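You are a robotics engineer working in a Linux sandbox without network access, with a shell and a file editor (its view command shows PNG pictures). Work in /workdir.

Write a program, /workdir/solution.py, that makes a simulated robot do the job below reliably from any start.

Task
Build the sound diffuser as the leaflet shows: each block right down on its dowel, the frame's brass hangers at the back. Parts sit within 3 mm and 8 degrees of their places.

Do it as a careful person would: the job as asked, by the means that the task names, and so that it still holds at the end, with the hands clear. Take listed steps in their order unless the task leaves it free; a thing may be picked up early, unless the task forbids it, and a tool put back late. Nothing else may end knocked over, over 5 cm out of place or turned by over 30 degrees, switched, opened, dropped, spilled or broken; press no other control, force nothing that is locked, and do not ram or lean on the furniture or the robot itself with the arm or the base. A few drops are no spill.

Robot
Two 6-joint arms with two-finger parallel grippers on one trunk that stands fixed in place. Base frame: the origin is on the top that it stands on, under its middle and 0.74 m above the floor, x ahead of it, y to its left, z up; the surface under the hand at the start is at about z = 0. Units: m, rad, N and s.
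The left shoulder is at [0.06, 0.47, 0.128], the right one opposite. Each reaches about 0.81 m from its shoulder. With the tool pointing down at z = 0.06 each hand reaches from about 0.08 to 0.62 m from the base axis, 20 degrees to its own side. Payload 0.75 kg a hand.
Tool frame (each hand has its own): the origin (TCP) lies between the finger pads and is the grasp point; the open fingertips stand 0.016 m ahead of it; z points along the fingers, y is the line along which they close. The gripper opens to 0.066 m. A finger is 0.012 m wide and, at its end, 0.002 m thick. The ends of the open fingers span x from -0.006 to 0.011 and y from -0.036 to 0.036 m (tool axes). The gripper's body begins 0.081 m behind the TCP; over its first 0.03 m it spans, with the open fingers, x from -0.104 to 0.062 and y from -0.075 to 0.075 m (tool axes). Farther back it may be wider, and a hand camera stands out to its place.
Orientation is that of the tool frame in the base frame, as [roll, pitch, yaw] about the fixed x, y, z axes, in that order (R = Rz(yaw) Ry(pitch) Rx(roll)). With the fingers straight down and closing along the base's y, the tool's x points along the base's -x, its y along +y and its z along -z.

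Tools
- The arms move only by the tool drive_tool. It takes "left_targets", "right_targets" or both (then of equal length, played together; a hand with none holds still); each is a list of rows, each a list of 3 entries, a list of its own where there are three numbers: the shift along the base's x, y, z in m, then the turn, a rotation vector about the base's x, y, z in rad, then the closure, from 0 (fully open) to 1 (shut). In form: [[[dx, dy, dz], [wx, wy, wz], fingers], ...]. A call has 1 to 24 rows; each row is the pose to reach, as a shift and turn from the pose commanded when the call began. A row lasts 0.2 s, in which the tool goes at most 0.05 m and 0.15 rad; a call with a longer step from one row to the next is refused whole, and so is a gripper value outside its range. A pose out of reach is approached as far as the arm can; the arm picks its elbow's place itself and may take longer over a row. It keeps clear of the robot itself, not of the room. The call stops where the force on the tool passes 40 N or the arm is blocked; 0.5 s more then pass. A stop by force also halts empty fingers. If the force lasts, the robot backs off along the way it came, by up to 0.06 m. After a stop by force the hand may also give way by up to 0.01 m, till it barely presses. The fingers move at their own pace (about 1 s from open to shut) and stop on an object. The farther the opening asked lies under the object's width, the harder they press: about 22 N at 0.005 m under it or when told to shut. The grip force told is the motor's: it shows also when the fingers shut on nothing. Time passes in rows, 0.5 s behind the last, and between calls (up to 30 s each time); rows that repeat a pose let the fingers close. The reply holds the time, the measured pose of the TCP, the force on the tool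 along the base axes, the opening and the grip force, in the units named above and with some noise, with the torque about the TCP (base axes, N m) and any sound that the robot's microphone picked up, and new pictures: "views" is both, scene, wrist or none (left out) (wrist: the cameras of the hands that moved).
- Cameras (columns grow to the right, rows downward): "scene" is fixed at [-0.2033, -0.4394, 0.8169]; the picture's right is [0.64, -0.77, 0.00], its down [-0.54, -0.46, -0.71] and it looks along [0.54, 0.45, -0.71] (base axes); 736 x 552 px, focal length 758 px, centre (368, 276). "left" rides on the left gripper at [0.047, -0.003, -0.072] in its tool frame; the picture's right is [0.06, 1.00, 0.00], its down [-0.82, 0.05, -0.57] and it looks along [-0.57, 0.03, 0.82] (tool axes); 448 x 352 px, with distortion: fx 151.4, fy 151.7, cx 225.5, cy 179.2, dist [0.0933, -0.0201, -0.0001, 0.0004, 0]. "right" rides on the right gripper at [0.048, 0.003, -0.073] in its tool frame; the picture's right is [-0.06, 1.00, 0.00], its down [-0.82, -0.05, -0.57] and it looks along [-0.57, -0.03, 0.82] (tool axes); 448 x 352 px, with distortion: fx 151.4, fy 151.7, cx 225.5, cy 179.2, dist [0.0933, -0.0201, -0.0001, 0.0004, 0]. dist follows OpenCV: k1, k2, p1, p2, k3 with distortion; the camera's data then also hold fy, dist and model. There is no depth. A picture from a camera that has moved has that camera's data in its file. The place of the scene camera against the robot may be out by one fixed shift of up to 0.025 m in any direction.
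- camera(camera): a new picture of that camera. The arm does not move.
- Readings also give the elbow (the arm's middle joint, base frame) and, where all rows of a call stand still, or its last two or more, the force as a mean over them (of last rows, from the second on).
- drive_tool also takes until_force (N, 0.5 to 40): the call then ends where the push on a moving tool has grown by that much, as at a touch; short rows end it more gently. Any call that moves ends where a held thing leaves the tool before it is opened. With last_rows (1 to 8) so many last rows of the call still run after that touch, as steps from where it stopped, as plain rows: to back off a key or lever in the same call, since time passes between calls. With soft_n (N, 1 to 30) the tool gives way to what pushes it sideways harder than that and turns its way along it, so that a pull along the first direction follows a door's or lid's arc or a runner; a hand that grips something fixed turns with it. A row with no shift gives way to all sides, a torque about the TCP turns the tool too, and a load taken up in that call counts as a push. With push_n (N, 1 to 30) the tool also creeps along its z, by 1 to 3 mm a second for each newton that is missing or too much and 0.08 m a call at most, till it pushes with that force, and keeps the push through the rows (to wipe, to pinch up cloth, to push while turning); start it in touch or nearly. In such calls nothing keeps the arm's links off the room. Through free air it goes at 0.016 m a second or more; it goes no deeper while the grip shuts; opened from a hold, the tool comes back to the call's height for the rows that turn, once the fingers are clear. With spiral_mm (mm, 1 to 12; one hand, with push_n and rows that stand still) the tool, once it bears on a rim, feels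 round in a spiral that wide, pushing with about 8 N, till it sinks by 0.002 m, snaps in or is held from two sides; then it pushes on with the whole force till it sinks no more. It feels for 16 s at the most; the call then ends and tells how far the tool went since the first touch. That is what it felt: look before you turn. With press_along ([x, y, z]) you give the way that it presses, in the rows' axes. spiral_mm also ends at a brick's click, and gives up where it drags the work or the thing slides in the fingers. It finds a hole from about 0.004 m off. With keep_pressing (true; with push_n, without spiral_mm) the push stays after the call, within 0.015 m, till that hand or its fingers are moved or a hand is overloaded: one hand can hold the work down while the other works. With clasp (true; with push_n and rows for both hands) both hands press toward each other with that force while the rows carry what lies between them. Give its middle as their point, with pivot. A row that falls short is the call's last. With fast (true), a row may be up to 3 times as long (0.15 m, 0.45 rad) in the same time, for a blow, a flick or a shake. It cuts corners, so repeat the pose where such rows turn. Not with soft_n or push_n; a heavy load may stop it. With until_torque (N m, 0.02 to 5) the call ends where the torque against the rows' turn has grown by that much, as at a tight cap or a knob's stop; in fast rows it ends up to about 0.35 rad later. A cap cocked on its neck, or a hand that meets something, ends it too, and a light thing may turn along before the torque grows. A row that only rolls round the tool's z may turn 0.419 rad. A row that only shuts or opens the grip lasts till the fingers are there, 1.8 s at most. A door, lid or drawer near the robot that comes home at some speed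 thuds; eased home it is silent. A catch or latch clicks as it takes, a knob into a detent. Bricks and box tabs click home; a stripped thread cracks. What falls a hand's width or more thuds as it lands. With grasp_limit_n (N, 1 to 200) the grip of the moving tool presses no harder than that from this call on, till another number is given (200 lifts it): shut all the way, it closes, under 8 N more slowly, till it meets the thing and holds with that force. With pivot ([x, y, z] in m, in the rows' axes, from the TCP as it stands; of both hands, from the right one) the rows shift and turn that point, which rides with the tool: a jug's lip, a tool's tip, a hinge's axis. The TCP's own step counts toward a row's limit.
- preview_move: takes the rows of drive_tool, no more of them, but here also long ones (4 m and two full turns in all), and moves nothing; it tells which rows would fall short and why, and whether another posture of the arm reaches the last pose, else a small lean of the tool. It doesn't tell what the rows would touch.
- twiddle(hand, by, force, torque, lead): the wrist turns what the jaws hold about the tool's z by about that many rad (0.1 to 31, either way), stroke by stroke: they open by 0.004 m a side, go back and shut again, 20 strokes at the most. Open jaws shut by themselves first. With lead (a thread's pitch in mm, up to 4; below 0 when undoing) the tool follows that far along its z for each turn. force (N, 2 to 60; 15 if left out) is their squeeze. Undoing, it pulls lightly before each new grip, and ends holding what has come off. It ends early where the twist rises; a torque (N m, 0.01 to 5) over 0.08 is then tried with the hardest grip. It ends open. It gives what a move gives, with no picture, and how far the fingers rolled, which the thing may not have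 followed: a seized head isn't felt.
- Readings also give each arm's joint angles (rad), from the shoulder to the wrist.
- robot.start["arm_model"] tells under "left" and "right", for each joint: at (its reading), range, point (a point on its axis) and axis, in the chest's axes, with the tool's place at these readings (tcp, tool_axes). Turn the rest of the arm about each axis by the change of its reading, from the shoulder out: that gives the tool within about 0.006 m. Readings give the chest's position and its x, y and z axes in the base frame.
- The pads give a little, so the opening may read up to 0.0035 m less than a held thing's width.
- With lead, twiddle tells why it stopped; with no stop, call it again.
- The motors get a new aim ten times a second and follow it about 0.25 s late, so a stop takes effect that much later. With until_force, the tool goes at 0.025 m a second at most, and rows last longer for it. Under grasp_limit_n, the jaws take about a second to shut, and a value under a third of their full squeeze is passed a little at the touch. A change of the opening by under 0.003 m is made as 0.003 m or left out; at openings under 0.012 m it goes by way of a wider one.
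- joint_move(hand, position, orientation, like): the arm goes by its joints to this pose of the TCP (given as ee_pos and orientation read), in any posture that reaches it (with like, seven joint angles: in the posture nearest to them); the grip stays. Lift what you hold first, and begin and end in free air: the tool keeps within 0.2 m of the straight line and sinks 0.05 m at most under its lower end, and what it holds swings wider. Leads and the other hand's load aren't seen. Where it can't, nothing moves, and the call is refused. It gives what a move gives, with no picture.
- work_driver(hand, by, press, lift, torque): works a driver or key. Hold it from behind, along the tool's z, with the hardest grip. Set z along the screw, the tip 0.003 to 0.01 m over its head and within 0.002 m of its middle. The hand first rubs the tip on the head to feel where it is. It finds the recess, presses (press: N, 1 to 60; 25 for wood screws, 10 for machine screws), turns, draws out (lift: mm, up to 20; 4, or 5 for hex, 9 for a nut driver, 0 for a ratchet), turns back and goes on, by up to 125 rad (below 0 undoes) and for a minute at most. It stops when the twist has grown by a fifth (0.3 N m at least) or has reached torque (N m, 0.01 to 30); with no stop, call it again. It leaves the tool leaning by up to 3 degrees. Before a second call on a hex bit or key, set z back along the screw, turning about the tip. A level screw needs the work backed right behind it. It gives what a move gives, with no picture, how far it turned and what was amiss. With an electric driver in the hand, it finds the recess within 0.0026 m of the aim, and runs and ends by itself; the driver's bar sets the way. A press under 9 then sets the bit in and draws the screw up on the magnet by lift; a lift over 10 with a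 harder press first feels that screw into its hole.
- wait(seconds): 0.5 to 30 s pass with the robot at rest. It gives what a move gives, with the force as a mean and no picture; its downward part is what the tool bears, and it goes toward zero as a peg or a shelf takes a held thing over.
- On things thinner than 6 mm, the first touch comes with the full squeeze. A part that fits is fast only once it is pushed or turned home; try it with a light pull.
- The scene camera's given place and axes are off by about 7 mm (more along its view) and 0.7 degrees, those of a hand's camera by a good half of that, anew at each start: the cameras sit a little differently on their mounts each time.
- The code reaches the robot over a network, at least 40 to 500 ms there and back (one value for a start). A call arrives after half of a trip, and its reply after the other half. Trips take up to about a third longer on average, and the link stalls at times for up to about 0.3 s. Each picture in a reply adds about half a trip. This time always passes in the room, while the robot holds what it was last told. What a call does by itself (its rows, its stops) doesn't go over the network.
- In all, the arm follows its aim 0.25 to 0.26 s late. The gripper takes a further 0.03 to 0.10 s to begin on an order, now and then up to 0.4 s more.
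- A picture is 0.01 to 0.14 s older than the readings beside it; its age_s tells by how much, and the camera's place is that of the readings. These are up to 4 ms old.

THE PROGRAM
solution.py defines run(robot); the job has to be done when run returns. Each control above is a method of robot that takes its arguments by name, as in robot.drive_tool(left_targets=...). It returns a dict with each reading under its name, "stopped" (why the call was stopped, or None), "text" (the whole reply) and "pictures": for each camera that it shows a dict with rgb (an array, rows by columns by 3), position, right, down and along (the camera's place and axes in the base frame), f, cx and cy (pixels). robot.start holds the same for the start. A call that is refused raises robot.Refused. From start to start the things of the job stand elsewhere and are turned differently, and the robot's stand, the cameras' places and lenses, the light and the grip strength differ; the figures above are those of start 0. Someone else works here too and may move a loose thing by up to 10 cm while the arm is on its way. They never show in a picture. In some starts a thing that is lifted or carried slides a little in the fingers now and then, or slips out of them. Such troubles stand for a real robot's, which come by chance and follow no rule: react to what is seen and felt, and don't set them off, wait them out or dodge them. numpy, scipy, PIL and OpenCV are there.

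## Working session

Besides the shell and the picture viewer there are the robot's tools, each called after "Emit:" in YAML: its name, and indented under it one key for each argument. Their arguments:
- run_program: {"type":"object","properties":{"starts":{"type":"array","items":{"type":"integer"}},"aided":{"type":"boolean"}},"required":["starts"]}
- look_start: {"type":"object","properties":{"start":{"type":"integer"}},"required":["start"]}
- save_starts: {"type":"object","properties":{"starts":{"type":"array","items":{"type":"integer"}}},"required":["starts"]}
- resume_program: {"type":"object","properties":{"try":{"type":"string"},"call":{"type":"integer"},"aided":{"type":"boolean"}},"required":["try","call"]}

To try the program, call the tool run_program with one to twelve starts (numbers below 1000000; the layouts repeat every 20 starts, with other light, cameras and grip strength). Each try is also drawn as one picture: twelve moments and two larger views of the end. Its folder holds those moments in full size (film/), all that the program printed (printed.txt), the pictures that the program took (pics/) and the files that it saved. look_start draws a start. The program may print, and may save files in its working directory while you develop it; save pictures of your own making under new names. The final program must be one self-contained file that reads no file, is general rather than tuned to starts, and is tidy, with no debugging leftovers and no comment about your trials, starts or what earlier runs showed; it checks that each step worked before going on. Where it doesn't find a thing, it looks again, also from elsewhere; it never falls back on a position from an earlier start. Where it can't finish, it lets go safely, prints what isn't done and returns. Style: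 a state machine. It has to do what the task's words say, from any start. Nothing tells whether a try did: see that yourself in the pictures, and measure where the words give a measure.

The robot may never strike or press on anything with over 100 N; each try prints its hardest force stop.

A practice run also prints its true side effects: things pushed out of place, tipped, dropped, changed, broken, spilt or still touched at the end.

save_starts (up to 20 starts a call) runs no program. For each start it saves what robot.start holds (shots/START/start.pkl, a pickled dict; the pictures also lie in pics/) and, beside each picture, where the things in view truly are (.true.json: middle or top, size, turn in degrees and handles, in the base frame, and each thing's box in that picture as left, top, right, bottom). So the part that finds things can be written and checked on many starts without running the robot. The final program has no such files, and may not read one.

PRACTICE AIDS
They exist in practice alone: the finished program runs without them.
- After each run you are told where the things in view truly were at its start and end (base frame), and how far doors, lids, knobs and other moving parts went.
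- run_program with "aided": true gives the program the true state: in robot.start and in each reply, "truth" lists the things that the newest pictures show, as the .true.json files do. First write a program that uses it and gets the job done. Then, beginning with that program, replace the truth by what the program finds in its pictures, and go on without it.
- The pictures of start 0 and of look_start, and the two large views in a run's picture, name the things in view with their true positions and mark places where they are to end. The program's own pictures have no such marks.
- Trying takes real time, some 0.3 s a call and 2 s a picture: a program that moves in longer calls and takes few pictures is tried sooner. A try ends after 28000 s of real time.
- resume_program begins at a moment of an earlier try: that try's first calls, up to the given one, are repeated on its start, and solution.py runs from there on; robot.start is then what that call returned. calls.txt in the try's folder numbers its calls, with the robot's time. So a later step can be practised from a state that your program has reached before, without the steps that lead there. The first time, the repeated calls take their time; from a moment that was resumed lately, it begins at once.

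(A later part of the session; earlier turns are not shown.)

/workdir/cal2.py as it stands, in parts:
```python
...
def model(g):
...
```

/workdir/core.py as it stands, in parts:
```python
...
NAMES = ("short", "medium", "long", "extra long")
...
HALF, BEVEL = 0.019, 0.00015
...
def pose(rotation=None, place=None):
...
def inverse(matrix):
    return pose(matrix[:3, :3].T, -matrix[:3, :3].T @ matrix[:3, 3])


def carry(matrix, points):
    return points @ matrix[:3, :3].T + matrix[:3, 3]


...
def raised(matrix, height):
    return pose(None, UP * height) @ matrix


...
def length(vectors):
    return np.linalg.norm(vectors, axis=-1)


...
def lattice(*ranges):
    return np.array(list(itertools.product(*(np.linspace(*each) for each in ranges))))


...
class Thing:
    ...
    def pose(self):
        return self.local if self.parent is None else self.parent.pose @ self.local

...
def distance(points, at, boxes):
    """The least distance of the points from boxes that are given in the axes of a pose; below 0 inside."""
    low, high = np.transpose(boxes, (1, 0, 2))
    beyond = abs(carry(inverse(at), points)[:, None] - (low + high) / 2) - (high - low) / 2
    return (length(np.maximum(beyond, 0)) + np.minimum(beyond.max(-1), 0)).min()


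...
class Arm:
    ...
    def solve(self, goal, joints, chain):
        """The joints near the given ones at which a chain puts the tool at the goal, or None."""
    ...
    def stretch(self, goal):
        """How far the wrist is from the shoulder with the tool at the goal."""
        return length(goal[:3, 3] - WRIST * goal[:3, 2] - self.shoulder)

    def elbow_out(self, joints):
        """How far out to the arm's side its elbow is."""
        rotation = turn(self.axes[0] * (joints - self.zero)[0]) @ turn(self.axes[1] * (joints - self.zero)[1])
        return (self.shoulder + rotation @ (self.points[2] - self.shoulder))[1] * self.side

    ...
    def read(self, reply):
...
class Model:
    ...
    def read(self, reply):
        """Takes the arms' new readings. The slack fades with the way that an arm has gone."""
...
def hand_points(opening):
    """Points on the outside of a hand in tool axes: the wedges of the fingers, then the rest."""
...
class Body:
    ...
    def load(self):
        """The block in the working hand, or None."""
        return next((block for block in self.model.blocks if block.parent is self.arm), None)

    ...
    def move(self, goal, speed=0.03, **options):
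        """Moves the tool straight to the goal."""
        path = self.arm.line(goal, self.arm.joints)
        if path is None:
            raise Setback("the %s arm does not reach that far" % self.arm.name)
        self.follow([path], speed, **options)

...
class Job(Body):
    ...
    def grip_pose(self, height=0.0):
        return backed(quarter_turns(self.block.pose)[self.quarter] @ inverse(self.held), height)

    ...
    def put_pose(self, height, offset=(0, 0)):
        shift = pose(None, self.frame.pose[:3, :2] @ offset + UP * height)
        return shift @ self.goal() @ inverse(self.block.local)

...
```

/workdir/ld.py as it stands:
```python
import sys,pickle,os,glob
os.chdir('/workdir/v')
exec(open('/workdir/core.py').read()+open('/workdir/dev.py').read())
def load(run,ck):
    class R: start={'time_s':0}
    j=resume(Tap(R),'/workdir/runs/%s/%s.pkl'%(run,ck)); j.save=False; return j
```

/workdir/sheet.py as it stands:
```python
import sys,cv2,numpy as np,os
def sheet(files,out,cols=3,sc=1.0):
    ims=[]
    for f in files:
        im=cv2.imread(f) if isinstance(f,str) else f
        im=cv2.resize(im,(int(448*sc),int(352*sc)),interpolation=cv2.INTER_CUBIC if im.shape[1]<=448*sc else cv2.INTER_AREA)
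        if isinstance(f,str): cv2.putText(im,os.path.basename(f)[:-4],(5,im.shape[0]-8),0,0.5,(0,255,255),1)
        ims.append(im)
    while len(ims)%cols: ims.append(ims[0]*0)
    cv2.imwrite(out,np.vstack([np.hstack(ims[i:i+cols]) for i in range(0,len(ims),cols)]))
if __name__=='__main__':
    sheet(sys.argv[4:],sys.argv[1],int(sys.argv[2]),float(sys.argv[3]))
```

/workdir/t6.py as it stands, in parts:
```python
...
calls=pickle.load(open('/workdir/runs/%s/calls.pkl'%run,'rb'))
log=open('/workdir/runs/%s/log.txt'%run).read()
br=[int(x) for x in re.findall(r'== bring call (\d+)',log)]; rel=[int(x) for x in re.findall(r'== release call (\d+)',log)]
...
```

```bash
cd /workdir && python3 - <<'EOF'
import pickle,re
import numpy as np
c=pickle.load(open('runs/028_start36/calls.pkl','rb'))
for i,x in enumerate(c[1:],1):
    if 'out of reach' in x[2].get('text',''):
        print(i,[l for l in x[2]['text'].split('\n') if 'reach' in l], x[2]['left_joint angles'], x[2]['left_ee_pos'], x[2]['left_orientation'])
print(c[0]['arm_model']['left']['range'])
EOF
sed -n '/== choose call 171/,/== choose call 183/p' runs/028_start36/log.txt | cut -c1-200; sed -n '/== choose call 79/,/== recover/p' runs/028_start40/log.txt | cut -c1-200
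```

```text
175 ["left hand out of reach, approached as far as the arm can: row 1 (row 1: the arm would meet the robot's body; short by 0.007 m and 0.0 rad)"] [1.96, -0.367, 0.0, 2.766, -0.859, 1.223, 2.403] [0.1513, 0.3178, 0.0751] [-3.121, 0.843, 3.084]
180 ["left hand out of reach, approached as far as the arm can: row 2 (row 2: the arm would meet the robot's body; short by 0.007 m and 0.0 rad)"] [2.073, -0.262, 0.0, 2.784, -0.937, 1.337, 2.592] [0.155, 0.3179, 0.0848] [-3.088, 1.019, 3.105]
187 ["left hand out of reach, approached as far as the arm can: row 2 (row 2: the arm would meet the robot's body; short by 0.015 m and 0.0 rad)"] [1.82, -0.449, 0.0, 2.763, -0.763, 1.089, -0.927] [0.1475, 0.3176, 0.0643] [3.112, -0.666, -0.053]
194 ["left hand out of reach, approached as far as the arm can: row 2 (row 2: the arm would meet the robot's body; short by 0.009 m and 0.0 rad)"] [1.705, -0.405, 0.0, 2.782, -0.836, 0.988, 2.197] [0.1639, 0.3151, 0.054] [-3.115, 0.669, 3.086]
201 ["left hand out of reach, approached as far as the arm can: row 3 (row 3: the arm would meet the robot's body; short by 0.004 m and 0.0 rad)"] [1.585, -0.433, 0.0, 2.77, -0.661, 0.874, -1.166] [0.1519, 0.3158, 0.0416] [3.119, -0.492, -0.054]
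208 ["left hand out of reach, approached as far as the arm can: row 3 (row 3: the arm would meet the robot's body; short by 0.005 m and 0.0 rad)"] [1.564, -0.461, 0.0, 2.749, -0.641, 0.906, 1.916] [0.1548, 0.3149, 0.0502] [-3.124, 0.494, 3.082]
[[-3.05433, 3.05433], [-1.81514, 1.22173], [0.0, 0.0], [0.03491, 3.10669], [-3.05433, 3.05433], [-1.8326, 2.19911], [-3.05433, 3.05433]]
== choose call 171 t 438 real 585 cpu 61
   172 t446 r at [ 270 -418  250] err [-0.7 1.1 0.2|0.0 -0.1 -0.3] F [3.1 0.6 1.4] op 45.4
   plan left medium [193. 308.  23.] -> [110.   0.   0.] lean 30 tip 16.1
== approach call 172 t 446 real 596 cpu 64
   173 t450 l at [148 315 100] err [0.5 1.8 -0.3|-0.0 0.0 0.2] F [-0.7 -0.2  1.5] op 56.3
   173 WATCH cam [-1.4 -0.2 1.9|-0.2 0.5 -0.0] fr [ 0.1 -0.5] 87 F73 x90 M99 l96 S89 x88 *m98 l98 M97 M100 g89 
      hole medium [None, np.False_] False
== grasp call 173 t 450 real 603 cpu 65
   174 t452 l at [148 314  78] err [0.2 0.6 1.2|0.4 0.3 0.1] F [-0.3 -1.6  0.5] op 56.3
   174 WATCH cam [-0.1 -0.1 -0.3|-0.1 0.0 -0.1] fr [-0.1  0.1] 87 F74 x94 M100 l96 S91 x90 *m98 l96 g91 
   STOPPED 175 out of reach
   175 t454 l at [148 314  77] err [0.3 0.8 32.7|0.6 0.1 -0.1] F [-1.   0.8  1.5] op 56.3
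   SETBACK grasp the left arm was stopped: out of reach
== recover call 175 t 454 real 609 cpu 65
   177 t457 l at [150 316 168] err [1.5 2.0 -1.3|0.0 -0.6 0.1] F [ 0.5 -0.5 -2.2] op 60.3 C
   178 t461 l at [258  69 247] err [0.8 -0.0 -2.3|0.3 -0.1 0.1] F [-2.6  3.2 -1. ] op 60.3
   178 WATCH cam [1.6 0.5 0.2|0.0 -0.0 0.1] fr [1.8 0.7] 90 F78 x86 M96 l96 S91 x91 *m99 S98 l91 x96 M86 S99 l98 M96 x78 S90 l100 M100 S92 g97 
== search call 178 t 461 real 620 cpu 67
   lost 0 frame [246.89  48.62  -0.35] -85.04590561037178 fixtures [array([504.46, 113.77, -22.5 ]), array([200., 730.,   0.]), array([ 200., -650.,    0.])]
== choose call 178 t 461 real 620 cpu 67
   plan left medium [193. 308.  23.] -> [110.   0.   0.] lean 20 tip 24.6
== approach call 178 t 461 real 623 cpu 70
   179 t471 l at [152 314  98] err [0.2 1.2 2.0|0.0 -0.0 0.0] F [-1.3  0.1  1.9] op 53.3
   179 WATCH cam [-1.2 -0.1 1.2|-0.2 0.3 -0.1] fr [ 0.1 -0. ] 87 F70 x89 M97 l91 S94 x90 *m100 l96 M99 g89 
      hole medium [None, None] None
== grasp call 179 t 471 real 632 cpu 70
   STOPPED 180 out of reach
   180 t472 l at [151 314  86] err [-1.2 1.1 13.4|-0.0 0.1 -0.3] F [-0.7 -0.4  2. ] op 53.3
   SETBACK grasp the left arm was stopped: out of reach
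== recover call 180 t 472 real 635 cpu 70
   182 t476 l at [155 314 169] err [2.3 0.5 -0.9|0.4 -0.4 -0.0] F [-0.3 -0.1 -3.2] op 57.3 C
   183 t480 l at [261  70 247] err [3.8 1.5 -2.4|0.4 -0.3 -0.2] F [-2.4  4.9 -2.2] op 57.3
   183 WATCH cam [1.4 0.3 0.1|-0.0 0.0 0.0] fr [1.4 0.2] 90 F79 x85 M99 l92 S93 x91 *m99 S96 l96 x95 M88 S97 l98 M96 x79 S93 l99 M99 S94 g99 
== search call 183 t 480 real 645 cpu 72
   lost 0 frame [246.93  48.5   -0.36] -85.0674011753988 fixtures [array([504.46, 113.77, -22.5 ]), array([200., 730.,   0.]), array([ 200., -650.,    0.])]
== choose call 183 t 480 real 645 cpu 72
== choose call 79 t 220 real 280 cpu 50
   plan right short [ 295. -119.   41.] -> [190. 185.  19.] lean 140 tip 19.9
== approach call 79 t 220 real 292 cpu 60
   80 t233 r at [ 309 -110   95] err [0.3 -0.1 0.7|-0.2 -0.1 -0.1] F [-4.7 -5.5 -0.8] op 48.4
   80 WATCH cam [0.2 0.5 0.2|0.1 -0.1 -0.0] fr [0.2 0.2] 91 F90 x91 S95 l96 m96 x90 s77 l100 *s86 g87 
      hole short [np.True_, None] False
== grasp call 80 t 233 real 300 cpu 60
   81 t235 r at [ 304 -109   73] err [-1.2 0.6 0.5|-0.2 0.0 0.1] F [0.6 0.8 2. ] op 48.4
   81 WATCH cam [0.3 0.1 0.1|-0.0 0.0 -0.0] fr [ 0. -0.] 89 F90 S83 l96 m100 x83 s84 *s90 g92 
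   82 t237 r at [ 304 -106   49] err [2.3 1.5 8.3|-0.2 -1.6 -1.6] F [ 2.3  3.5 16.6] op 48.4
   82 WATCH cam [0.1 -0.1 0.2|0.0 0.1 0.0] fr [0. 0.] 89 F85 S100 l100 m100 x76 s87 *s83 g95 
   83 t238 r at [ 304 -105   48] err [2.4 1.9 7.5|-0.1 -1.9 -2.0] F [ 2.3  3.5 23.7] op 48.4
   SETBACK grasp the fingers do not get to the block
== recover call 83 t 238 real 307 cpu 60
```

```bash
cd /workdir && ls runs/028_start40/o_0{79,80,81,82,83,84}.jpg 2>/dev/null; python3 sheet.py v/s.jpg 2 0.8 $(ls runs/028_start40/o_0{80,81,82,83,84}.jpg 2>/dev/null | head -4)
```

```text
runs/028_start40/o_079.jpg
runs/028_start40/o_080.jpg
runs/028_start40/o_081.jpg
runs/028_start40/o_082.jpg
```

View /workdir/v/s.jpg

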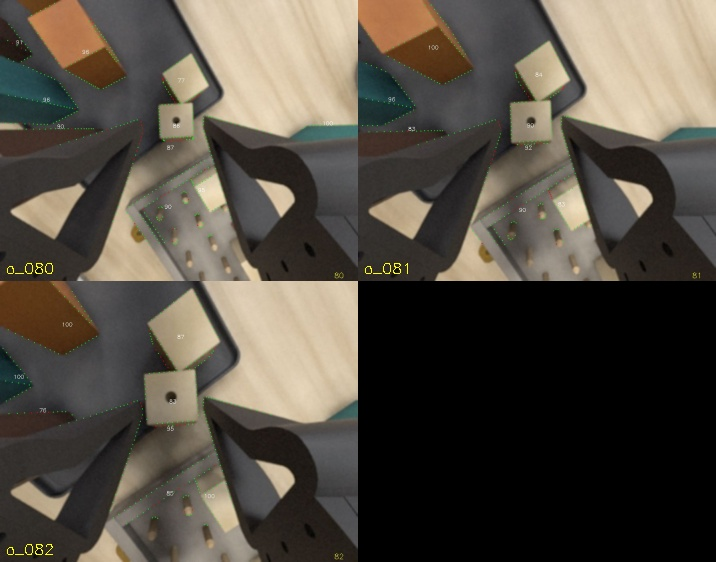

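```bash
cd /workdir && ls runs/028_start40/ck_* | tr '\n' ' ' | sed 's/runs.028_start40.//g'; cat > t12.py <<'EOF'
exec(open('/workdir/ld.py').read())
j=load('028_start40','ck_083_recover'); arm=j.arm
print(arm.pose, arm.opening)
for b in j.model.loose:
    if length(b.place-arm.pose[:3,3])<.17 and b.kind>=2:
        print(NAMES[b.kind],b.place*1e3); print((carry(inverse(arm.pose)@b.pose,lattice((-HALF,HALF,2),(-HALF,HALF,2),(b.length,b.length,1)))*1e3).round(), distance(carry(arm.pose,hand_points(.048)),b.pose,b.boxes)*1e3)
EOF
python3 t12.py
```

```text
ck_017_choose.pkl ck_017_search.pkl ck_022_bring.pkl ck_023_recover.pkl ck_026_search.pkl ck_030_choose.pkl ck_035_bring.pkl ck_045_choose.pkl ck_051_bring.pkl ck_057_choose.pkl ck_062_bring.pkl ck_068_choose.pkl ck_074_bring.pkl ck_079_choose.pkl ck_083_recover.pkl ck_086_choose.pkl ck_086_search.pkl ck_090_recover.pkl ck_093_choose.pkl ck_093_search.pkl ck_097_recover.pkl ck_100_choose.pkl ck_100_search.pkl ck_104_recover.pkl ck_107_choose.pkl ck_107_search.pkl ck_111_recover.pkl ck_114_choose.pkl ck_114_search.pkl ck_118_recover.pkl [[-0.45 -0.83 -0.33  0.3 ]
 [-0.77  0.55 -0.33 -0.11]
 [ 0.45  0.11 -0.89  0.05]
 [ 0.    0.    0.    1.  ]] 0.0484
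long [ 401.14 -218.01    3.25]
[[  82. -130.  -14.]
 [  51. -112.  -27.]
 [  67. -164.  -25.]
 [  36. -146.  -38.]] 66.68704590934394
extra long [ 398.23 -148.19    3.27]
[[  40.  -87.  -58.]
 [  10.  -69.  -71.]
 [  26. -121.  -69.]
 [  -5. -103.  -82.]] 9.757422967450083
```

```bash
cd /workdir && python3 - <<'EOF'
import pickle,re,glob
import numpy as np
from scipy.spatial.transform import Rotation as R
for f in sorted(glob.glob('runs/02[0-8]_*/calls.pkl')):
    try: c=pickle.load(open(f,'rb'))
    except Exception as e: continue
    mx=0
    for i,x in enumerate(c[1:],1):
        r=x[2]
        if 'out of reach' in r.get('text',''):
            l=[l for l in r['text'].split('\n') if 'reach' in l][0]; n='left' if 'left hand out' in l else 'right'
            z=R.from_euler('xyz',r[n+'_orientation']).as_matrix()[:,2]
            print(f[5:16],i,n,re.sub(r'.*?\(','',l,1)[:60], r[n+'_joint angles'], (np.array(r[n+'_ee_pos'])-.2*z).round(3))
        else: mx=max(mx,r['left_joint angles'][3],r['right_joint angles'][3])
    print(f[5:16],mx,end='; ')
EOF
```

```text
020_start12 2.676; 020_start13 2.709; 020_start15 2.726; 020_start16 2.663; 020_start17 2.719; 020_start25 2.723; 020_start27 2.724; 020_start31 2.704; 021_start18 2.73; 021_start19 2.747; 021_start20 2.723; 021_start23 2.679; 022_start21 404 right row 2: the arm would meet the robot's body; short by 0.01 m  [0.456, -0.176, 0.0, 2.653, 0.775, 1.011, -2.417] [ 0.232 -0.386  0.198]
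022_start21 2.745; 022_start22 2.726; 022_start24 2.723; 022_start26 2.597; 024_start28 2.697; 024_start29 2.716; 024_start30 2.735; 024_start34 118 left row 6: joint 4 at its end (1 is at the shoulder); short by 0 [1.241, 0.038, 0.0, 2.142, -2.073, -0.007, 1.923] [0.163 0.17  0.254]
024_start34 132 left row 5: the arm would meet the other arm; short by 0.01 m and [1.271, 0.269, 0.0, 1.963, -2.92, 0.164, 2.611] [0.171 0.113 0.217]
024_start34 134 left row 4: the arm can't take that pose from this posture; short [1.258, 0.169, 0.0, 1.932, -2.349, 0.051, 2.035] [0.173 0.12  0.262]
024_start34 2.648; 025_start28 2.503; 026_start28 2.73; 026_start29 2.653; 026_start30 2.737; 026_start32 2.676; 026_start33 2.71; 026_start34 82 left row 1: the arm would meet the robot's body; short by 0.004 m [0.171, -0.574, 0.0, 2.641, 0.276, 1.077, -1.62] [0.209 0.444 0.27 ]
026_start34 2.712; 027_start29 2.719; 027_start35 2.724; 027_start36 2.52; 027_start37 2.721; 027_start38 2.735; 027_start39 2.737; 028_start35 2.728; 028_start36 175 left row 1: the arm would meet the robot's body; short by 0.007 m [1.96, -0.367, 0.0, 2.766, -0.859, 1.223, 2.403] [0.002 0.331 0.208]
028_start36 180 left row 2: the arm would meet the robot's body; short by 0.007 m [2.073, -0.262, 0.0, 2.784, -0.937, 1.337, 2.592] [-0.015  0.335  0.189]
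028_start36 187 left row 2: the arm would meet the robot's body; short by 0.015 m [1.82, -0.449, 0.0, 2.763, -0.763, 1.089, -0.927] [0.024 0.33  0.221]
028_start36 194 left row 2: the arm would meet the robot's body; short by 0.009 m [1.705, -0.405, 0.0, 2.782, -0.836, 0.988, 2.197] [0.04  0.327 0.211]
028_start36 201 left row 3: the arm would meet the robot's body; short by 0.004 m [1.585, -0.433, 0.0, 2.77, -0.661, 0.874, -1.166] [0.058 0.325 0.218]
028_start36 208 left row 3: the arm would meet the robot's body; short by 0.005 m [1.564, -0.461, 0.0, 2.749, -0.641, 0.906, 1.916] [0.06  0.324 0.226]
028_start36 2.784; 028_start39 2.744; 028_start40 2.594; 028_start41 2.742; 028_start42 2.73; <stdin>:13: DeprecationWarning: 'count' is passed as positional argument
```

```bash
cd /workdir && cat > t12.py <<'EOF'
exec(open('/workdir/ld.py').read())
for run in ('028_start35','028_start41','028_start39'):
    t=open('/workdir/runs/%s/log.txt'%run).read().split('\n')
    for i,l in enumerate(t):
        if 'SETBACK' in l and ('reach that' in l or 'no way' in l):
            n=int(t[i+1].split()[3]); j=load(run,'ck_%03d_recover'%n); arm=j.arm
            print(run,n,l.split()[1],arm.name,arm.joints,'stretch %.3f'%arm.stretch(arm.pose),'elbow %.3f/%.3f'%(arm.elbow_out(arm.joints),arm.bound))
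            if 'grasp' in l: g=j.grip_pose(0)
            elif 'release' in l: g=raised(arm.pose,.045)
            else: g=j.put_pose(0.008)
            q=arm.solve(g,arm.joints,arm.true_chain); print('     goal',q,'%.3f'%arm.stretch(g), (arm.pose[:3,3]*1e3).round())
EOF
python3 t12.py
```

```text
028_start35 117 release left [ 1.35  0.25  2.24  2.44  0.22 -2.63] stretch 0.320 elbow 0.341/0.660
     goal [ 1.35  0.13  2.21  1.76  0.13 -1.94] 0.328 [131.  10.  33.]
028_start35 126 bring right [ 1.36  0.2   2.19  2.18  0.16 -2.34] stretch 0.325 elbow 0.355/0.530
     goal [ 1.4   0.41  1.87  3.74 -0.23 -0.74] 0.404 [130.  -7.  60.]
028_start35 130 set_down right [1.4  0.41 1.88 0.72 0.16 2.29] stretch 0.401 elbow 0.299/0.530
     goal [1.39 0.4  1.91 1.07 0.12 1.93] 0.394 [129.  51.  32.]
028_start35 166 grasp left [1.36 0.17 2.11 0.62 0.21 2.34] stretch 0.350 elbow 0.363/0.660
     goal [1.36 0.25 2.15 1.07 0.12 1.89] 0.341 [131.  14.  64.]
028_start35 280 release right [ 1.35  0.23  2.2   2.33  0.2  -2.5 ] stretch 0.323 elbow 0.346/0.530
     goal [ 1.35  0.12  2.17  1.58  0.14 -1.73] 0.333 [130.  -7.  48.]
028_start35 391 grasp left [ 1.33  0.14  2.28  2.25  0.19 -2.43] stretch 0.306 elbow 0.373/0.660
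     goal [ 1.33  0.24  2.3   2.53  0.29 -2.73] 0.301 [132.  26.  63.]
028_start35 396 grasp left [ 1.33  0.12  2.3   2.23  0.2  -2.42] stretch 0.302 elbow 0.377/0.660
     goal [ 1.33  0.22  2.32  2.51  0.28 -2.72] 0.297 [130.  30.  65.]
028_start35 401 grasp left [ 1.33  0.13  2.29  2.19  0.2  -2.38] stretch 0.303 elbow 0.376/0.660
     goal [ 1.33  0.22  2.32  2.51  0.28 -2.71] 0.297 [131.  30.  64.]
028_start35 406 grasp left [ 1.33  0.12  2.3   2.21  0.2  -2.4 ] stretch 0.302 elbow 0.376/0.660
     goal [ 1.33  0.22  2.32  2.51  0.28 -2.71] 0.297 [131.  30.  64.]
028_start35 411 grasp left [ 1.33  0.12  2.3   2.21  0.2  -2.4 ] stretch 0.303 elbow 0.377/0.660
     goal [ 1.33  0.22  2.32  2.52  0.28 -2.72] 0.297 [131.  30.  64.]
028_start41 526 grasp left [ 1.34  0.19  2.2   2.22  0.18 -2.33] stretch 0.324 elbow 0.358/0.640
     goal [ 1.34  0.28  2.22  2.51  0.26 -2.63] 0.319 [131.   7.  64.]
028_start41 531 grasp left [ 1.34  0.09  2.22  0.8   0.18 -0.93] stretch 0.320 elbow 0.386/0.640
     goal [ 1.33  0.17  2.24  1.35  0.13 -1.49] 0.314 [130.  43.  66.]
028_start41 536 grasp left [ 1.34  0.2   2.2   2.22  0.19 -2.33] stretch 0.325 elbow 0.356/0.640
     goal [ 1.34  0.28  2.22  2.51  0.26 -2.63] 0.319 [130.   5.  62.]
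028_start41 541 grasp left [ 1.34  0.19  2.21  2.2   0.19 -2.31] stretch 0.323 elbow 0.357/0.640
     goal [ 1.34  0.28  2.22  2.51  0.26 -2.63] 0.319 [131.   7.  62.]
028_start41 546 grasp left [ 1.35  0.19  2.2   2.17  0.18 -2.28] stretch 0.325 elbow 0.358/0.640
     goal [ 1.34  0.28  2.22  2.51  0.26 -2.63] 0.319 [129.   7.  62.]
028_start39 116 grasp left [ 1.27  0.02  2.45  2.29  0.27 -2.46] stretch 0.262 elbow 0.407/0.650
     goal [ 1.27  0.13  2.47  2.53  0.36 -2.71] 0.255 [131.  72.  65.]
028_start39 239 grasp left [ 1.33  0.17  2.24  2.22  0.19 -2.33] stretch 0.317 elbow 0.364/0.650
     goal [ 1.33  0.27  2.26  2.53  0.27 -2.65] 0.312 [133.  15.  62.]
028_start39 244 grasp left [ 1.33  0.15  2.26  2.2   0.19 -2.32] stretch 0.313 elbow 0.370/0.650
     goal [ 1.33  0.24  2.27  2.52  0.27 -2.64] 0.308 [131.  20.  65.]
```

```bash
cd /workdir && sed -n '/== choose call 76/,/== choose call 92/p;/== choose call 116/,/== choose call 167/p' runs/028_start41/log.txt | grep -v "^   [0-9]* t[0-9]" | cut -c1-170 | head -90; grep -n "short block" runs/028_start41/printed.txt | head
```

```text
== choose call 116 t 319 real 414 cpu 77
   plan left short [452. 400.   3.] -> (0, 3) lean 22 tip 16.0
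== approach call 116 t 319 real 414 cpu 78
   118 WATCH cam [0.0 -0.6 0.7|0.1 -0.2 -0.1] fr [-0.  0.] 0 x99 l100 m100 g98 *s22 
   SETBACK approach the block is not where it seemed to be
== recover call 118 t 327 real 420 cpu 78
   121 WATCH cam [0.4 -0.3 -0.2|0.0 -0.1 0.1] fr [ 0.9 -0.1] 92 F88 m100 l98 S98 x98 m99 l78 x91 m94 S100 l89 m98 x97 S100 l94 S99 g98 
== search call 121 t 335 real 430 cpu 80
   122 WATCH cam [1.1 -0.2 0.1|-0.1 0.2 0.0] fr [-0.1  0. ] 0 l88 x99 g99 
   EXAMINE short [533. 433. 135.]
   123 WATCH cam [0.1 -0.2 -0.1|0.1 -0.1 0.0] fr [-0. -0.] 0 x100 g98 
   EXAMINE short [400. 487. 109.]
   124 WATCH cam [-0.0 0.8 0.3|-0.3 -0.0 -0.1] fr [ 0. -0.] 0 l99 x98 g95 
   EXAMINE short [439. 415.  23.]
   125 WATCH cam [0.0 0.1 0.5|-0.0 0.2 0.2] fr [-0.  0.] 0 l89 x97 m92 l98 g95 
   126 WATCH cam [-0.0 0.5 0.5|-0.2 -0.2 -0.1] fr [-0. -0.] 0 F90 l98 x100 m83 l78 m88 g98 
   EXAMINE short [377. 516.  20.]
   127 WATCH cam [-0.2 0.1 -0.1|0.0 -0.1 0.0] fr [ 0. -0.] 0 x97 g99 
   EXAMINE short [338. 506.  27.]
   128 WATCH cam [-0.0 0.4 0.2|-0.1 -0.0 -0.2] fr [ 0. -0.] 0 x96 g100 
   EXAMINE short [497. 427.  51.]
   129 WATCH cam [0.2 -0.1 -0.1|0.2 -0.2 -0.0] fr [ 0. -0.] 0 x100 g100 
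   130 WATCH cam [-0.1 -0.3 0.4|-0.0 -0.1 0.0] fr [-0.  0.] 91 F89 l91 S97 x91 m90 l99 m97 g100 
   130 WATCH cam [-0.1 -0.0 -0.0|0.0 -0.0 0.0] fr [-0.  0.] 92 F90 l91 S97 x91 m90 *s69 l99 m97 g100 
   131 WATCH cam [0.1 0.5 0.3|-0.1 -0.0 0.1] fr [ 0. -0.] 0 l100 x100 g96 *s28 
   EXAMINE short [315. 248.  21.]
   132 WATCH cam [-0.2 -0.3 -0.3|0.1 0.0 0.1] fr [ 0.  -0.1] 93 F88 l96 S99 m100 l100 S97 S97 g94 
   EXAMINE short [376. 418. 136.]
   133 WATCH cam [0.7 -0.1 0.5|-0.1 0.1 -0.0] fr [-0. -0.] 0 F94 l97 x97 m77 l86 m83 g99 
   EXAMINE short [376. 480. 116.]
   134 WATCH cam [0.0 0.7 0.2|-0.2 0.0 -0.1] fr [ 0. -0.] 0 l99 x98 m75 l78 m84 g97 
   135 WATCH cam [0.2 0.1 0.7|0.0 0.0 0.0] fr [ 0. -0.] 94 F93 m100 l100 S96 x100 m99 l85 m98 g99 
   135 WATCH cam [0.0 -0.0 0.1|0.0 0.0 0.0] fr [-0.  0.] 94 F93 m100 l100 S96 x100 m99 *s76 l85 m98 g99 
   136 WATCH cam [-0.2 0.1 0.5|-0.1 -0.1 0.0] fr [-0.  0.] 0 l94 x97 m55 l72 m99 g99 *s38 
   EXAMINE short [409. 449. 135.]
   137 WATCH cam [0.1 0.4 -0.1|-0.1 -0.0 -0.1] fr [ 0. -0.] 0 l96 x100 g97 
   EXAMINE short [374. 525.  13.]
   138 WATCH cam [-0.3 -0.3 -0.1|0.0 -0.1 0.0] fr [-0.  0.] 0 x97 g100 
   139 WATCH cam [0.2 -0.5 0.4|0.1 -0.0 0.0] fr [0. 0.] 89 F88 m94 l97 S86 m100 l92 m98 S87 x100 S97 g97 
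   EXAMINE short [323. 247.  18.]
   140 WATCH cam [-0.3 -0.0 0.1|-0.0 0.0 0.0] fr [ 0. -0.] 91 F92 l97 S84 m100 S86 S93 g100 
   141 WATCH cam [-0.5 -0.2 -0.3|0.1 0.0 -0.1] fr [ 0. -0.] 99 F99 l98 x98 m100 l98 g98 *s43 
   EXAMINE short [273. 243.  24.]
   142 WATCH cam [0.4 -0.3 -0.8|0.0 -0.3 0.1] fr [-0.  0.] 95 F94 m98 l99 S99 m86 l93 m93 S81 S100 g97 
   143 WATCH cam [0.1 -0.5 0.2|0.1 0.2 -0.0] fr [0. 0.] 92 F90 l94 S100 x91 m98 l98 m91 S94 x88 l100 g100 
   EXAMINE short [319. 242.  23.]
   144 WATCH cam [-0.4 0.3 0.2|0.0 -0.0 -0.0] fr [0. 0.] 94 F93 l96 S92 x97 m98 l100 g99 
   145 WATCH cam [0.3 -0.8 -0.2|0.1 -0.0 0.0] fr [0. 0.] 92 F88 m98 S99 x96 m98 l91 m98 S94 l82 x96 S100 l93 S99 g93 
   EXAMINE short [243. 237.  29.]
   146 WATCH cam [-0.1 0.3 -0.0|0.0 0.1 0.0] fr [-0.  0.] 93 F94 m100 l99 S94 m98 l83 m98 S86 S95 g93 
   EXAMINE short [338. 244.  22.]
   147 WATCH cam [-0.1 -0.0 -0.1|-0.1 -0.0 0.0] fr [0. 0.] 94 F89 l97 S99 m99 S89 S100 g98 
   EXAMINE short [283. 240.  24.]
   148 WATCH cam [-0.2 -0.2 -0.2|0.1 -0.0 -0.0] fr [-0.  0.] 97 F97 l99 S100 x95 m91 l88 S80 S100 g98 
   149 WATCH cam [0.1 0.8 0.6|-0.1 -0.1 0.0] fr [ 0.  -0.1] 90 F90 m99 x99 l81 m97 S90 g99 
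   EXAMINE short [171. 461.  32.]
   150 WATCH cam [0.1 -0.1 0.7|0.1 0.2 -0.0] fr [ 0. -0.] 0 m99 x100 m100 g93 
   EXAMINE short [177. 377.  22.]
   151 WATCH cam [-0.1 0.0 -0.1|0.1 0.1 0.1] fr [-0.  0.] 93 F90 m94 l90 S100 x99 m84 l100 m97 g100 
   EXAMINE short [169. 414.  40.]
   152 WATCH cam [0.5 0.0 0.6|-0.1 0.1 -0.1] fr [ 0. -0.] 90 F89 m100 l89 S92 x100 l96 m97 g96 
   153 WATCH cam [0.8 -1.1 -0.4|0.4 -0.0 0.0] fr [0. 0.] 89 F88 x95 l98 x99 m97 l97 m100 S86 S91 g98 
   EXAMINE short [174. 424.  31.]
   154 WATCH cam [-0.0 0.8 0.9|-0.2 0.2 0.0] fr [ 0. -0.] 0 F87 m99 S70 x96 l84 m97 g98 
   EXAMINE short [196. 181.  24.]
   155 WATCH cam [-0.1 -0.2 -0.5|0.1 -0.1 0.0] fr [0. 0.] 90 F88 m100 S93 l98 m98 S81 S93 S96 g99 
   156 WATCH cam [0.2 -0.5 -0.5|-0.0 -0.0 0.0] fr [0. 0.] 89 F86 l97 S82 x97 m97 l99 x95 S100 l94 m96 x92 S100 l99 S100 g98 
   EXAMINE short [378. -12.  48.]
   157 WATCH cam [-0.5 -0.3 -0.9|0.4 -0.2 0.1] fr [ 0. -0.] 87 F85 x98 m96 l98 S96 x98 m99 l91 S84 S87 g100 
   EXAMINE short [378. 209.  56.]
   158 WATCH cam [-0.1 0.4 -0.2|-0.2 0.0 -0.1] fr [ 0. -0.] 87 F87 l100 x100 m86 l96 g97 
   EXAMINE short [383. 227.  25.]
   159 WATCH cam [0.2 0.0 -0.1|-0.0 -0.0 0.1] fr [-0.  0.] 0 F72 l96 x100 m63 l100 g100 
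   160 WATCH cam [0.4 -0.1 0.6|0.1 -0.0 0.0] fr [-0.  0.] 94 F93 x100 m98 l98 S95 m84 S95 g96 
   EXAMINE short [236. 238.  20.]
   161 WATCH cam [-0.3 0.3 0.4|0.1 0.1 -0.0] fr [ 0. -0.] 94 F91 m100 l100 S99 m100 l83 m99 S90 S98 g97 
   162 WATCH cam [-0.9 0.0 -0.7|0.0 0.4 0.1] fr [-0. -0.] 91 F92 x97 S95 m97 S87 S95 S75 g93 *s15 
   EXAMINE short [113. 115. 114.]
   163 WATCH cam [0.6 0.0 0.2|0.0 -0.1 -0.0] fr [-0.  0.] 94 F93 x100 m99 S94 S92 S98 g96 
   EXAMINE short [256. 236.  52.]
   164 WATCH cam [-0.5 -0.2 -0.0|0.1 -0.1 -0.0] fr [-0.  0.] 95 F93 m100 l100 S96 m87 l85 m93 S99 S99 g98 
   165 WATCH cam [0.2 0.1 -0.5|-0.1 -0.1 0.0] fr [-0.  0.] 94 F93 l99 S97 x96 m98 l80 x91 S93 l92 m99 S89 l99 m99 S100 g97 
   165 WATCH cam [-0.0 0.0 0.0|-0.0 -0.0 -0.0] fr [-0.  0.] 94 F93 l99 S97 x96 m98 *s94 l80 x91 S95 l92 m99 S89 l99 m99 S100 g97 
   EXAMINE short [ 255. -100.   18.]
   166 WATCH cam [0.1 -0.1 -0.8|0.0 0.1 0.0] fr [-0.  0.] 88 F88 *s100 x98 l100 m100 x98 l97 m98 g99 
   167 WATCH cam [-0.3 0.1 -0.2|0.0 0.0 -0.1] fr [-0. -0.] 92 F91 *s98 x98 S95 l98 m99 x100 l99 m100 S88 g96 
      hole short [None, np.False_] False
   FOUND [ 255. -100.   19.] axis [-0.  0.  1.]
   truth [0.261, -0.1, 0.019] yaw -91.0 tilt 0 est-true [-0.9  0.3  0.1] frame [0.313, 0.093, 0.016] -88.0
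   lost 0 frame [294.86  92.34  -0.63] -88.56625393499652 fixtures [array([547.93, 181.63, -22.5 ]), array([200., 760.,   0.]), array([ 200., -650.,    0.])]
```

```bash
cd /workdir && sed -n '/== choose call 9[0-2]/,/== choose call 106/p' runs/028_start41/log.txt | grep -v "^   [0-9]* t[0-9]" | cut -c1-170 | head -60; python3 sheet.py v/s.jpg 3 0.6 $(ls runs/028_start41/o_{093,094,097,104,105,106,118,122,125}.jpg 2>/dev/null)
```

```text
== choose call 92 t 221 real 285 cpu 38
   plan left extra long [386. 449.   3.] -> [130.  80.   0.] lean 15 tip 27.0
== approach call 92 t 221 real 293 cpu 45
   93 WATCH cam [-0.2 0.6 0.6|-0.1 -0.2 -0.2] fr [ 0.  -0.1] 0 x93 l96 *x99 l81 m100 g97 s13 
      hole extra long [None, np.False_] False
   SETBACK approach another block is not where it was
== recover call 93 t 232 real 300 cpu 45
   96 WATCH cam [0.4 -0.3 -0.0|-0.0 -0.1 0.1] fr [ 0.8 -0.3] 92 F88 x94 m93 l99 S100 *x69 m98 l80 x92 m95 S100 l95 m99 x95 S100 l99 S99 g98 
== search call 96 t 238 real 306 cpu 47
   97 WATCH cam [-0.0 0.4 1.1|-0.2 -0.1 0.1] fr [0. 0.] 90 F90 x96 l98 *x100 m99 l80 m100 g99 
   EXAMINE short [338. 505.  22.]
   98 WATCH cam [-0.3 0.6 -0.0|-0.1 -0.2 -0.3] fr [ 0.  -0.1] 0 *x95 m93 g100 
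   EXAMINE short [372. 521.  20.]
   99 WATCH cam [0.0 -0.4 0.3|0.0 -0.1 0.0] fr [-0.  0.] 0 *x99 g98 
   EXAMINE short [494. 425.  41.]
   100 WATCH cam [-0.2 -0.2 0.0|0.1 -0.1 0.0] fr [ 0. -0.] 0 *x98 g98 
   101 WATCH cam [-0.1 0.2 0.8|-0.1 -0.0 0.0] fr [-0.  0.] 0 F93 x94 l97 *x100 m84 l78 m95 g98 
   EXAMINE short [378. 517.  20.]
   102 WATCH cam [-0.1 -0.2 -0.4|-0.0 -0.1 0.0] fr [-0.  0.] 0 *x97 g98 
   EXAMINE short [554. 441.  31.]
   103 WATCH cam [0.1 -0.2 0.3|0.3 0.1 0.1] fr [-0.  0.] 0 x100 l96 *x97 g90 
   EXAMINE short [493. 422.  48.]
   104 WATCH cam [0.0 -0.3 0.2|0.1 -0.2 -0.0] fr [-0. -0.] 0 *x97 g98 
   105 WATCH cam [0.2 0.4 1.0|-0.1 -0.0 0.0] fr [ 0. -0.] 93 F91 x90 m100 l100 S98 *x100 m98 l85 m98 g96 
   105 WATCH cam [-0.0 0.0 0.0|0.0 -0.0 0.0] fr [0. 0.] 93 F91 x90 m100 l100 S98 *x100 m98 s89 l85 m98 g96 
   EXAMINE short [451. 400.  19.]
   106 WATCH cam [-0.1 -0.2 0.1|0.1 -0.1 -0.0] fr [-0.  0.] 0 x93 *x97 m97 g99 s19 
   FOUND [451. 400.  19.] axis [-0.  0.  1.]
   truth [0.298, 0.19, 0.03] yaw -178.0 tilt 0 est-true [158.6 210.7 -11.5] frame [0.313, 0.093, 0.016] -88.0
   lost 0 frame [294.68  92.32  -0.42] -88.51550392577684 fixtures [array([547.93, 181.63, -22.5 ]), array([200., 760.,   0.]), array([ 200., -650.,    0.])]
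== choose call 106 t 288 real 372 cpu 68
```

View /workdir/v/s.jpg

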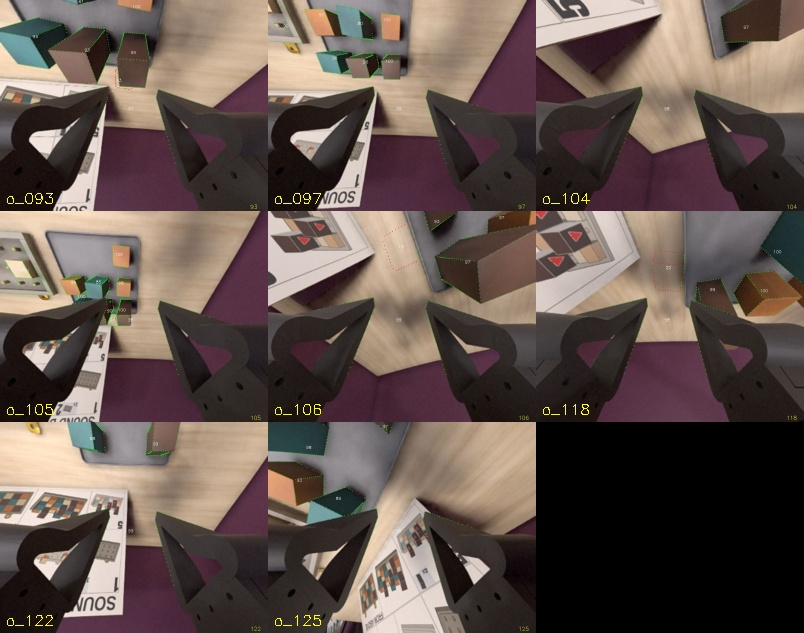

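```bash
cd /workdir && sed -n '1,/== choose/p' runs/028_start41/log.txt | grep -v "^   [0-9]* t[0-9]" | cut -c1-190; grep -n "SETBACK" runs/028_start41/log.txt | head -5; cat rp.py; sed -n '/== recover call 3[0-9]/,/== choose/p' runs/028_start41/log.txt | grep -v "^   [0-9]* t[0-9]" | cut -c1-190 | head -20;  sed -n '/== recover call 7[0-9]/,/== choose/p' runs/028_start41/log.txt | grep -v "^   [0-9]* t[0-9]" | cut -c1-190 | head -20
```

```text
== survey call 0 t 0 real 0 cpu 0
   2 WATCH cam [-0.7 -0.2 0.2|-0.0 0.2 -0.1] fr [-2.1 -0.5] 90 F89 g100 
   3 WATCH cam [1.0 -0.9 -1.3|-0.1 -0.2 -0.8] fr [ 2.2 -2.5] 90 F89 g98 
   4 WATCH cam [-0.6 2.4 -1.0|0.5 0.1 -0.8] fr [-1.5  1.8] 94 F94 g100 
   5 WATCH cam [-0.2 0.1 -0.3|0.0 0.2 0.2] fr [-0.   0.5] 95 F94 g97 
   6 WATCH cam [0.8 -0.8 2.1|-0.1 -0.1 0.2] fr [ 0.3 -1. ] 96 F95 g99 
   6 WATCH cam [-0.1 -0.1 -0.1|-0.0 -0.0 -0.1] fr [-0.4 -0.2] 96 F95 x96 m97 l93 s100 x100 m97 s87 l99 m96 s71 s88 g99 
   7 WATCH cam [-0.1 -0.7 0.2|-0.1 0.1 0.0] fr [-0.8 -0.5] 0 F74 x100 l95 x100 g96 s22 s30 
   8 WATCH cam [-0.3 -0.6 0.2|0.1 -0.1 -0.1] fr [-0.7 -0.5] 91 F91 x97 m96 l100 s90 x84 m100 l90 m99 s100 g99 s26 
   9 WATCH cam [-0.4 0.2 0.8|-0.1 -0.1 0.0] fr [0. 0.] 92 F92 x99 m98 l95 s100 x90 m92 s62 l86 m96 s96 g100 
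   9 WATCH cam [0.0 -0.1 0.1|0.0 0.0 -0.0] fr [-0.2 -0.1] 92 F92 x98 m98 l95 s100 x90 m92 s61 l88 m96 s75 s96 g100 
   10 WATCH cam [0.1 0.2 -0.0|-0.1 0.1 -0.0] fr [-0.2 -0.2] 0 x100 l91 x100 g100 s19 s29 
   12 WATCH cam [-1.2 0.3 0.9|-0.1 0.1 -0.3] fr [-1.  -0.7] 92 F91 l95 m97 s99 g96 
   13 WATCH cam [-2.4 -2.5 -0.7|0.3 0.4 0.1] fr [-1.6 -0.6] 80 F80 x75 l93 s100 x96 m95 l95 s98 g90 s2 
   14 WATCH cam [0.7 2.0 1.1|-0.3 -0.3 0.1] fr [0.6 0.4] 94 F93 g100 
   14 WATCH cam [-0.0 0.0 -0.1|-0.0 -0.0 0.0] fr [0.1 0. ] 94 F93 x85 s100 l96 m98 x82 l89 m92 s70 g100 
   15 WATCH cam [-0.1 0.1 0.3|-0.0 -0.1 0.1] fr [0.6 0.1] 91 F90 x98 s82 l80 m88 l97 m97 s100 g94 
   16 WATCH cam [-0.6 0.4 -1.7|-0.1 -0.1 0.1] fr [0.6 0.6] 68 F68 x96 l89 m100 x67 l92 m90 g97 
   17 WATCH cam [0.3 0.5 0.8|-0.1 -0.0 -0.1] fr [0.1 0. ] 87 F87 x93 s100 l94 m100 x81 l86 m92 s83 g96 
   18 WATCH cam [-0.0 -0.4 -0.4|-0.1 0.0 0.0] fr [0.1 0. ] 82 F81 x97 s99 l92 m73 x72 l98 m100 s88 g96 
   lost 0 frame [295.    92.19  -0.07] -88.60174588402509 fixtures [array([547.93, 181.63, -22.5 ]), array([200., 760.,   0.]), array([ 200., -650.,    0.])]
== search call 18 t 59 real 85 cpu 15
   lost 0 frame [295.    92.19  -0.07] -88.60174588402509 fixtures [array([547.93, 181.63, -22.5 ]), array([200., 760.,   0.]), array([ 200., -650.,    0.])]
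== choose call 18 t 59 real 85 cpu 15
85:   SETBACK approach the block is not where it seemed to be
199:   SETBACK bring dropped
266:   SETBACK approach another block is not where it was
335:   SETBACK approach the block is not where it seemed to be
487:   SETBACK bring dropped
# offline replay: rp.py RUN [checkpoint]  (logs and overlays go to v/)
import sys,pickle,os,glob
os.chdir('/workdir/v')
exec(open('/workdir/core.py').read()+open('/workdir/dev.py').read())
d='/workdir/runs/'+sys.argv[1]
calls=pickle.load(open(d+'/calls.pkl','rb'))
if len(sys.argv)>2:
    n=int(sys.argv[2].split('_')[1]); first=int(sorted(glob.glob(d+'/ck_*'))[0].split('ck_')[1].split('_')[0]) if 'arm_model' not in calls[0] else 0
    k=n-first; last=int(sys.argv[3])-first if len(sys.argv)>3 else 10**6
    tap=Tap(None,[calls[k][2] if k else calls[0]]+calls[k+1:last+1]); job=resume(tap,d+'/'+sys.argv[2]+'.pkl')
else:
    tap=Tap(None,calls); job=Dev(tap)
try: job.run()
except AttributeError as e: print('end',e) if 'NoneType' in str(e) and 'drive_tool' in str(e) else traceback.print_exc()
== recover call 32 t 89 real 128 cpu 18
   35 WATCH cam [1.5 -0.3 -0.4|0.0 -0.0 -0.3] fr [ 2.3 -0.6] 92 F91 x68 l97 m98 x72 m96 x98 s92 l95 m99 S100 g89 
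== search call 35 t 95 real 134 cpu 19
   36 WATCH cam [0.4 0.9 0.4|-0.2 0.0 -0.0] fr [0.1 0.1] 92 F91 x84 l83 m98 x71 l94 m92 S92 g94 
   36 WATCH cam [-0.0 0.1 0.0|-0.0 0.0 -0.0] fr [0.1 0. ] 92 F91 x84 *s100 l83 m98 x72 l94 m92 S92 g94 
   EXAMINE short [ 246. -199.   22.]
   37 WATCH cam [-0.9 -0.9 -0.0|0.0 0.1 0.1] fr [ 0. -0.] 92 F92 x76 *s100 l85 m93 x100 l95 m90 g91 
   38 WATCH cam [-0.4 0.7 0.6|0.1 0.1 0.1] fr [0.1 0.2] 92 F91 x99 *s100 l81 m91 x100 l96 m95 g92 
      hole short [None, np.False_] False
   FOUND [ 246. -199.   20.] axis [-0.01  0.    1.  ]
   truth [0.261, -0.1, 0.019] yaw -91.0 tilt 0 est-true [ -9.3 -97.8   1.5] frame [0.313, 0.093, 0.016] -88.0
   lost 0 frame [294.81  91.92  -0.23] -88.65504376959737 fixtures [array([547.93, 181.63, -22.5 ]), array([200., 760.,   0.]), array([ 200., -650.,    0.])]
== choose call 38 t 104 real 145 cpu 22
== recover call 331 t 902 real 1246 cpu 223
   333 WATCH cam [0.9 0.2 0.1|-0.0 -0.1 -0.2] fr [ 1.6 -0.1] 89 F88 M96 L88 M84 S93 L79 x91 M92 S98 M94 x100 S94 L99 M80 S96 g91 
== search call 333 t 906 real 1251 cpu 225
   334 WATCH cam [-0.3 0.8 -0.0|-0.2 -0.1 -0.1] fr [-0.   0.2] 94 F95 L93 M89 S91 x96 S100 M93 x85 S94 L97 M100 S93 g94 
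   334 WATCH cam [-0.1 0.2 0.1|-0.0 -0.0 -0.0] fr [0.1 0.1] 94 F95 L93 M89 S91 x96 S100 *l91 M93 x86 S94 L97 M100 S93 g94 
   EXAMINE long [ 380. -163.   45.]
   335 WATCH cam [-0.1 -0.8 0.0|0.0 -0.1 0.1] fr [ 0.1 -0. ] 0 x96 *l100 x94 g98 
== recover call 71 t 176 real 228 cpu 30
   74 WATCH cam [0.9 -0.2 -0.2|-0.0 -0.2 0.1] fr [ 1.8 -0.2] 92 F88 x91 m100 l100 S99 x73 m98 l80 x94 m94 S100 l90 m99 x94 l100 S100 g97 
== search call 74 t 181 real 233 cpu 31
   75 WATCH cam [-0.4 -0.2 -0.0|0.0 -0.0 -0.0] fr [-0. -0.] 92 F91 x83 m100 S90 x85 m99 l88 x86 m98 S95 l79 m97 l92 m94 S98 g97 
   75 WATCH cam [-0.1 -0.1 -0.1|0.0 -0.0 0.0] fr [-0.  0.] 92 F90 x83 m100 S90 x85 m99 l88 x86 m98 S95 l79 m97 *s80 l92 m94 S98 g97 
   76 WATCH cam [0.1 0.1 0.3|-0.0 0.1 0.0] fr [0.  0.1] 91 F90 x99 m99 l99 S97 m100 l90 m99 S85 *s82 S94 g100 
   EXAMINE short [247. 280.  19.]
   77 WATCH cam [-0.0 0.0 0.7|0.0 -0.1 0.0] fr [-0.   0.1] 95 F94 x100 m100 l98 S96 m99 l83 m99 *s77 g98 
   78 WATCH cam [-0.4 0.1 -0.6|-0.0 -0.0 0.0] fr [ 0. -0.] 91 F91 x97 S93 m98 l97 *s98 g98 s37 
      hole short [None, np.False_] False
   FOUND [246. 277.  23.] axis [-0.02  0.23  0.97]
   truth [0.298, 0.19, 0.03] yaw -178.0 tilt 0 est-true [-46.1  87.6  -6.9] frame [0.313, 0.093, 0.016] -88.0
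   lost 0 frame [294.45  92.35  -0.38] -88.5532582636561 fixtures [array([547.93, 181.63, -22.5 ]), array([200., 760.,   0.]), array([ 200., -650.,    0.])]
== choose call 78 t 194 real 250 cpu 35
```

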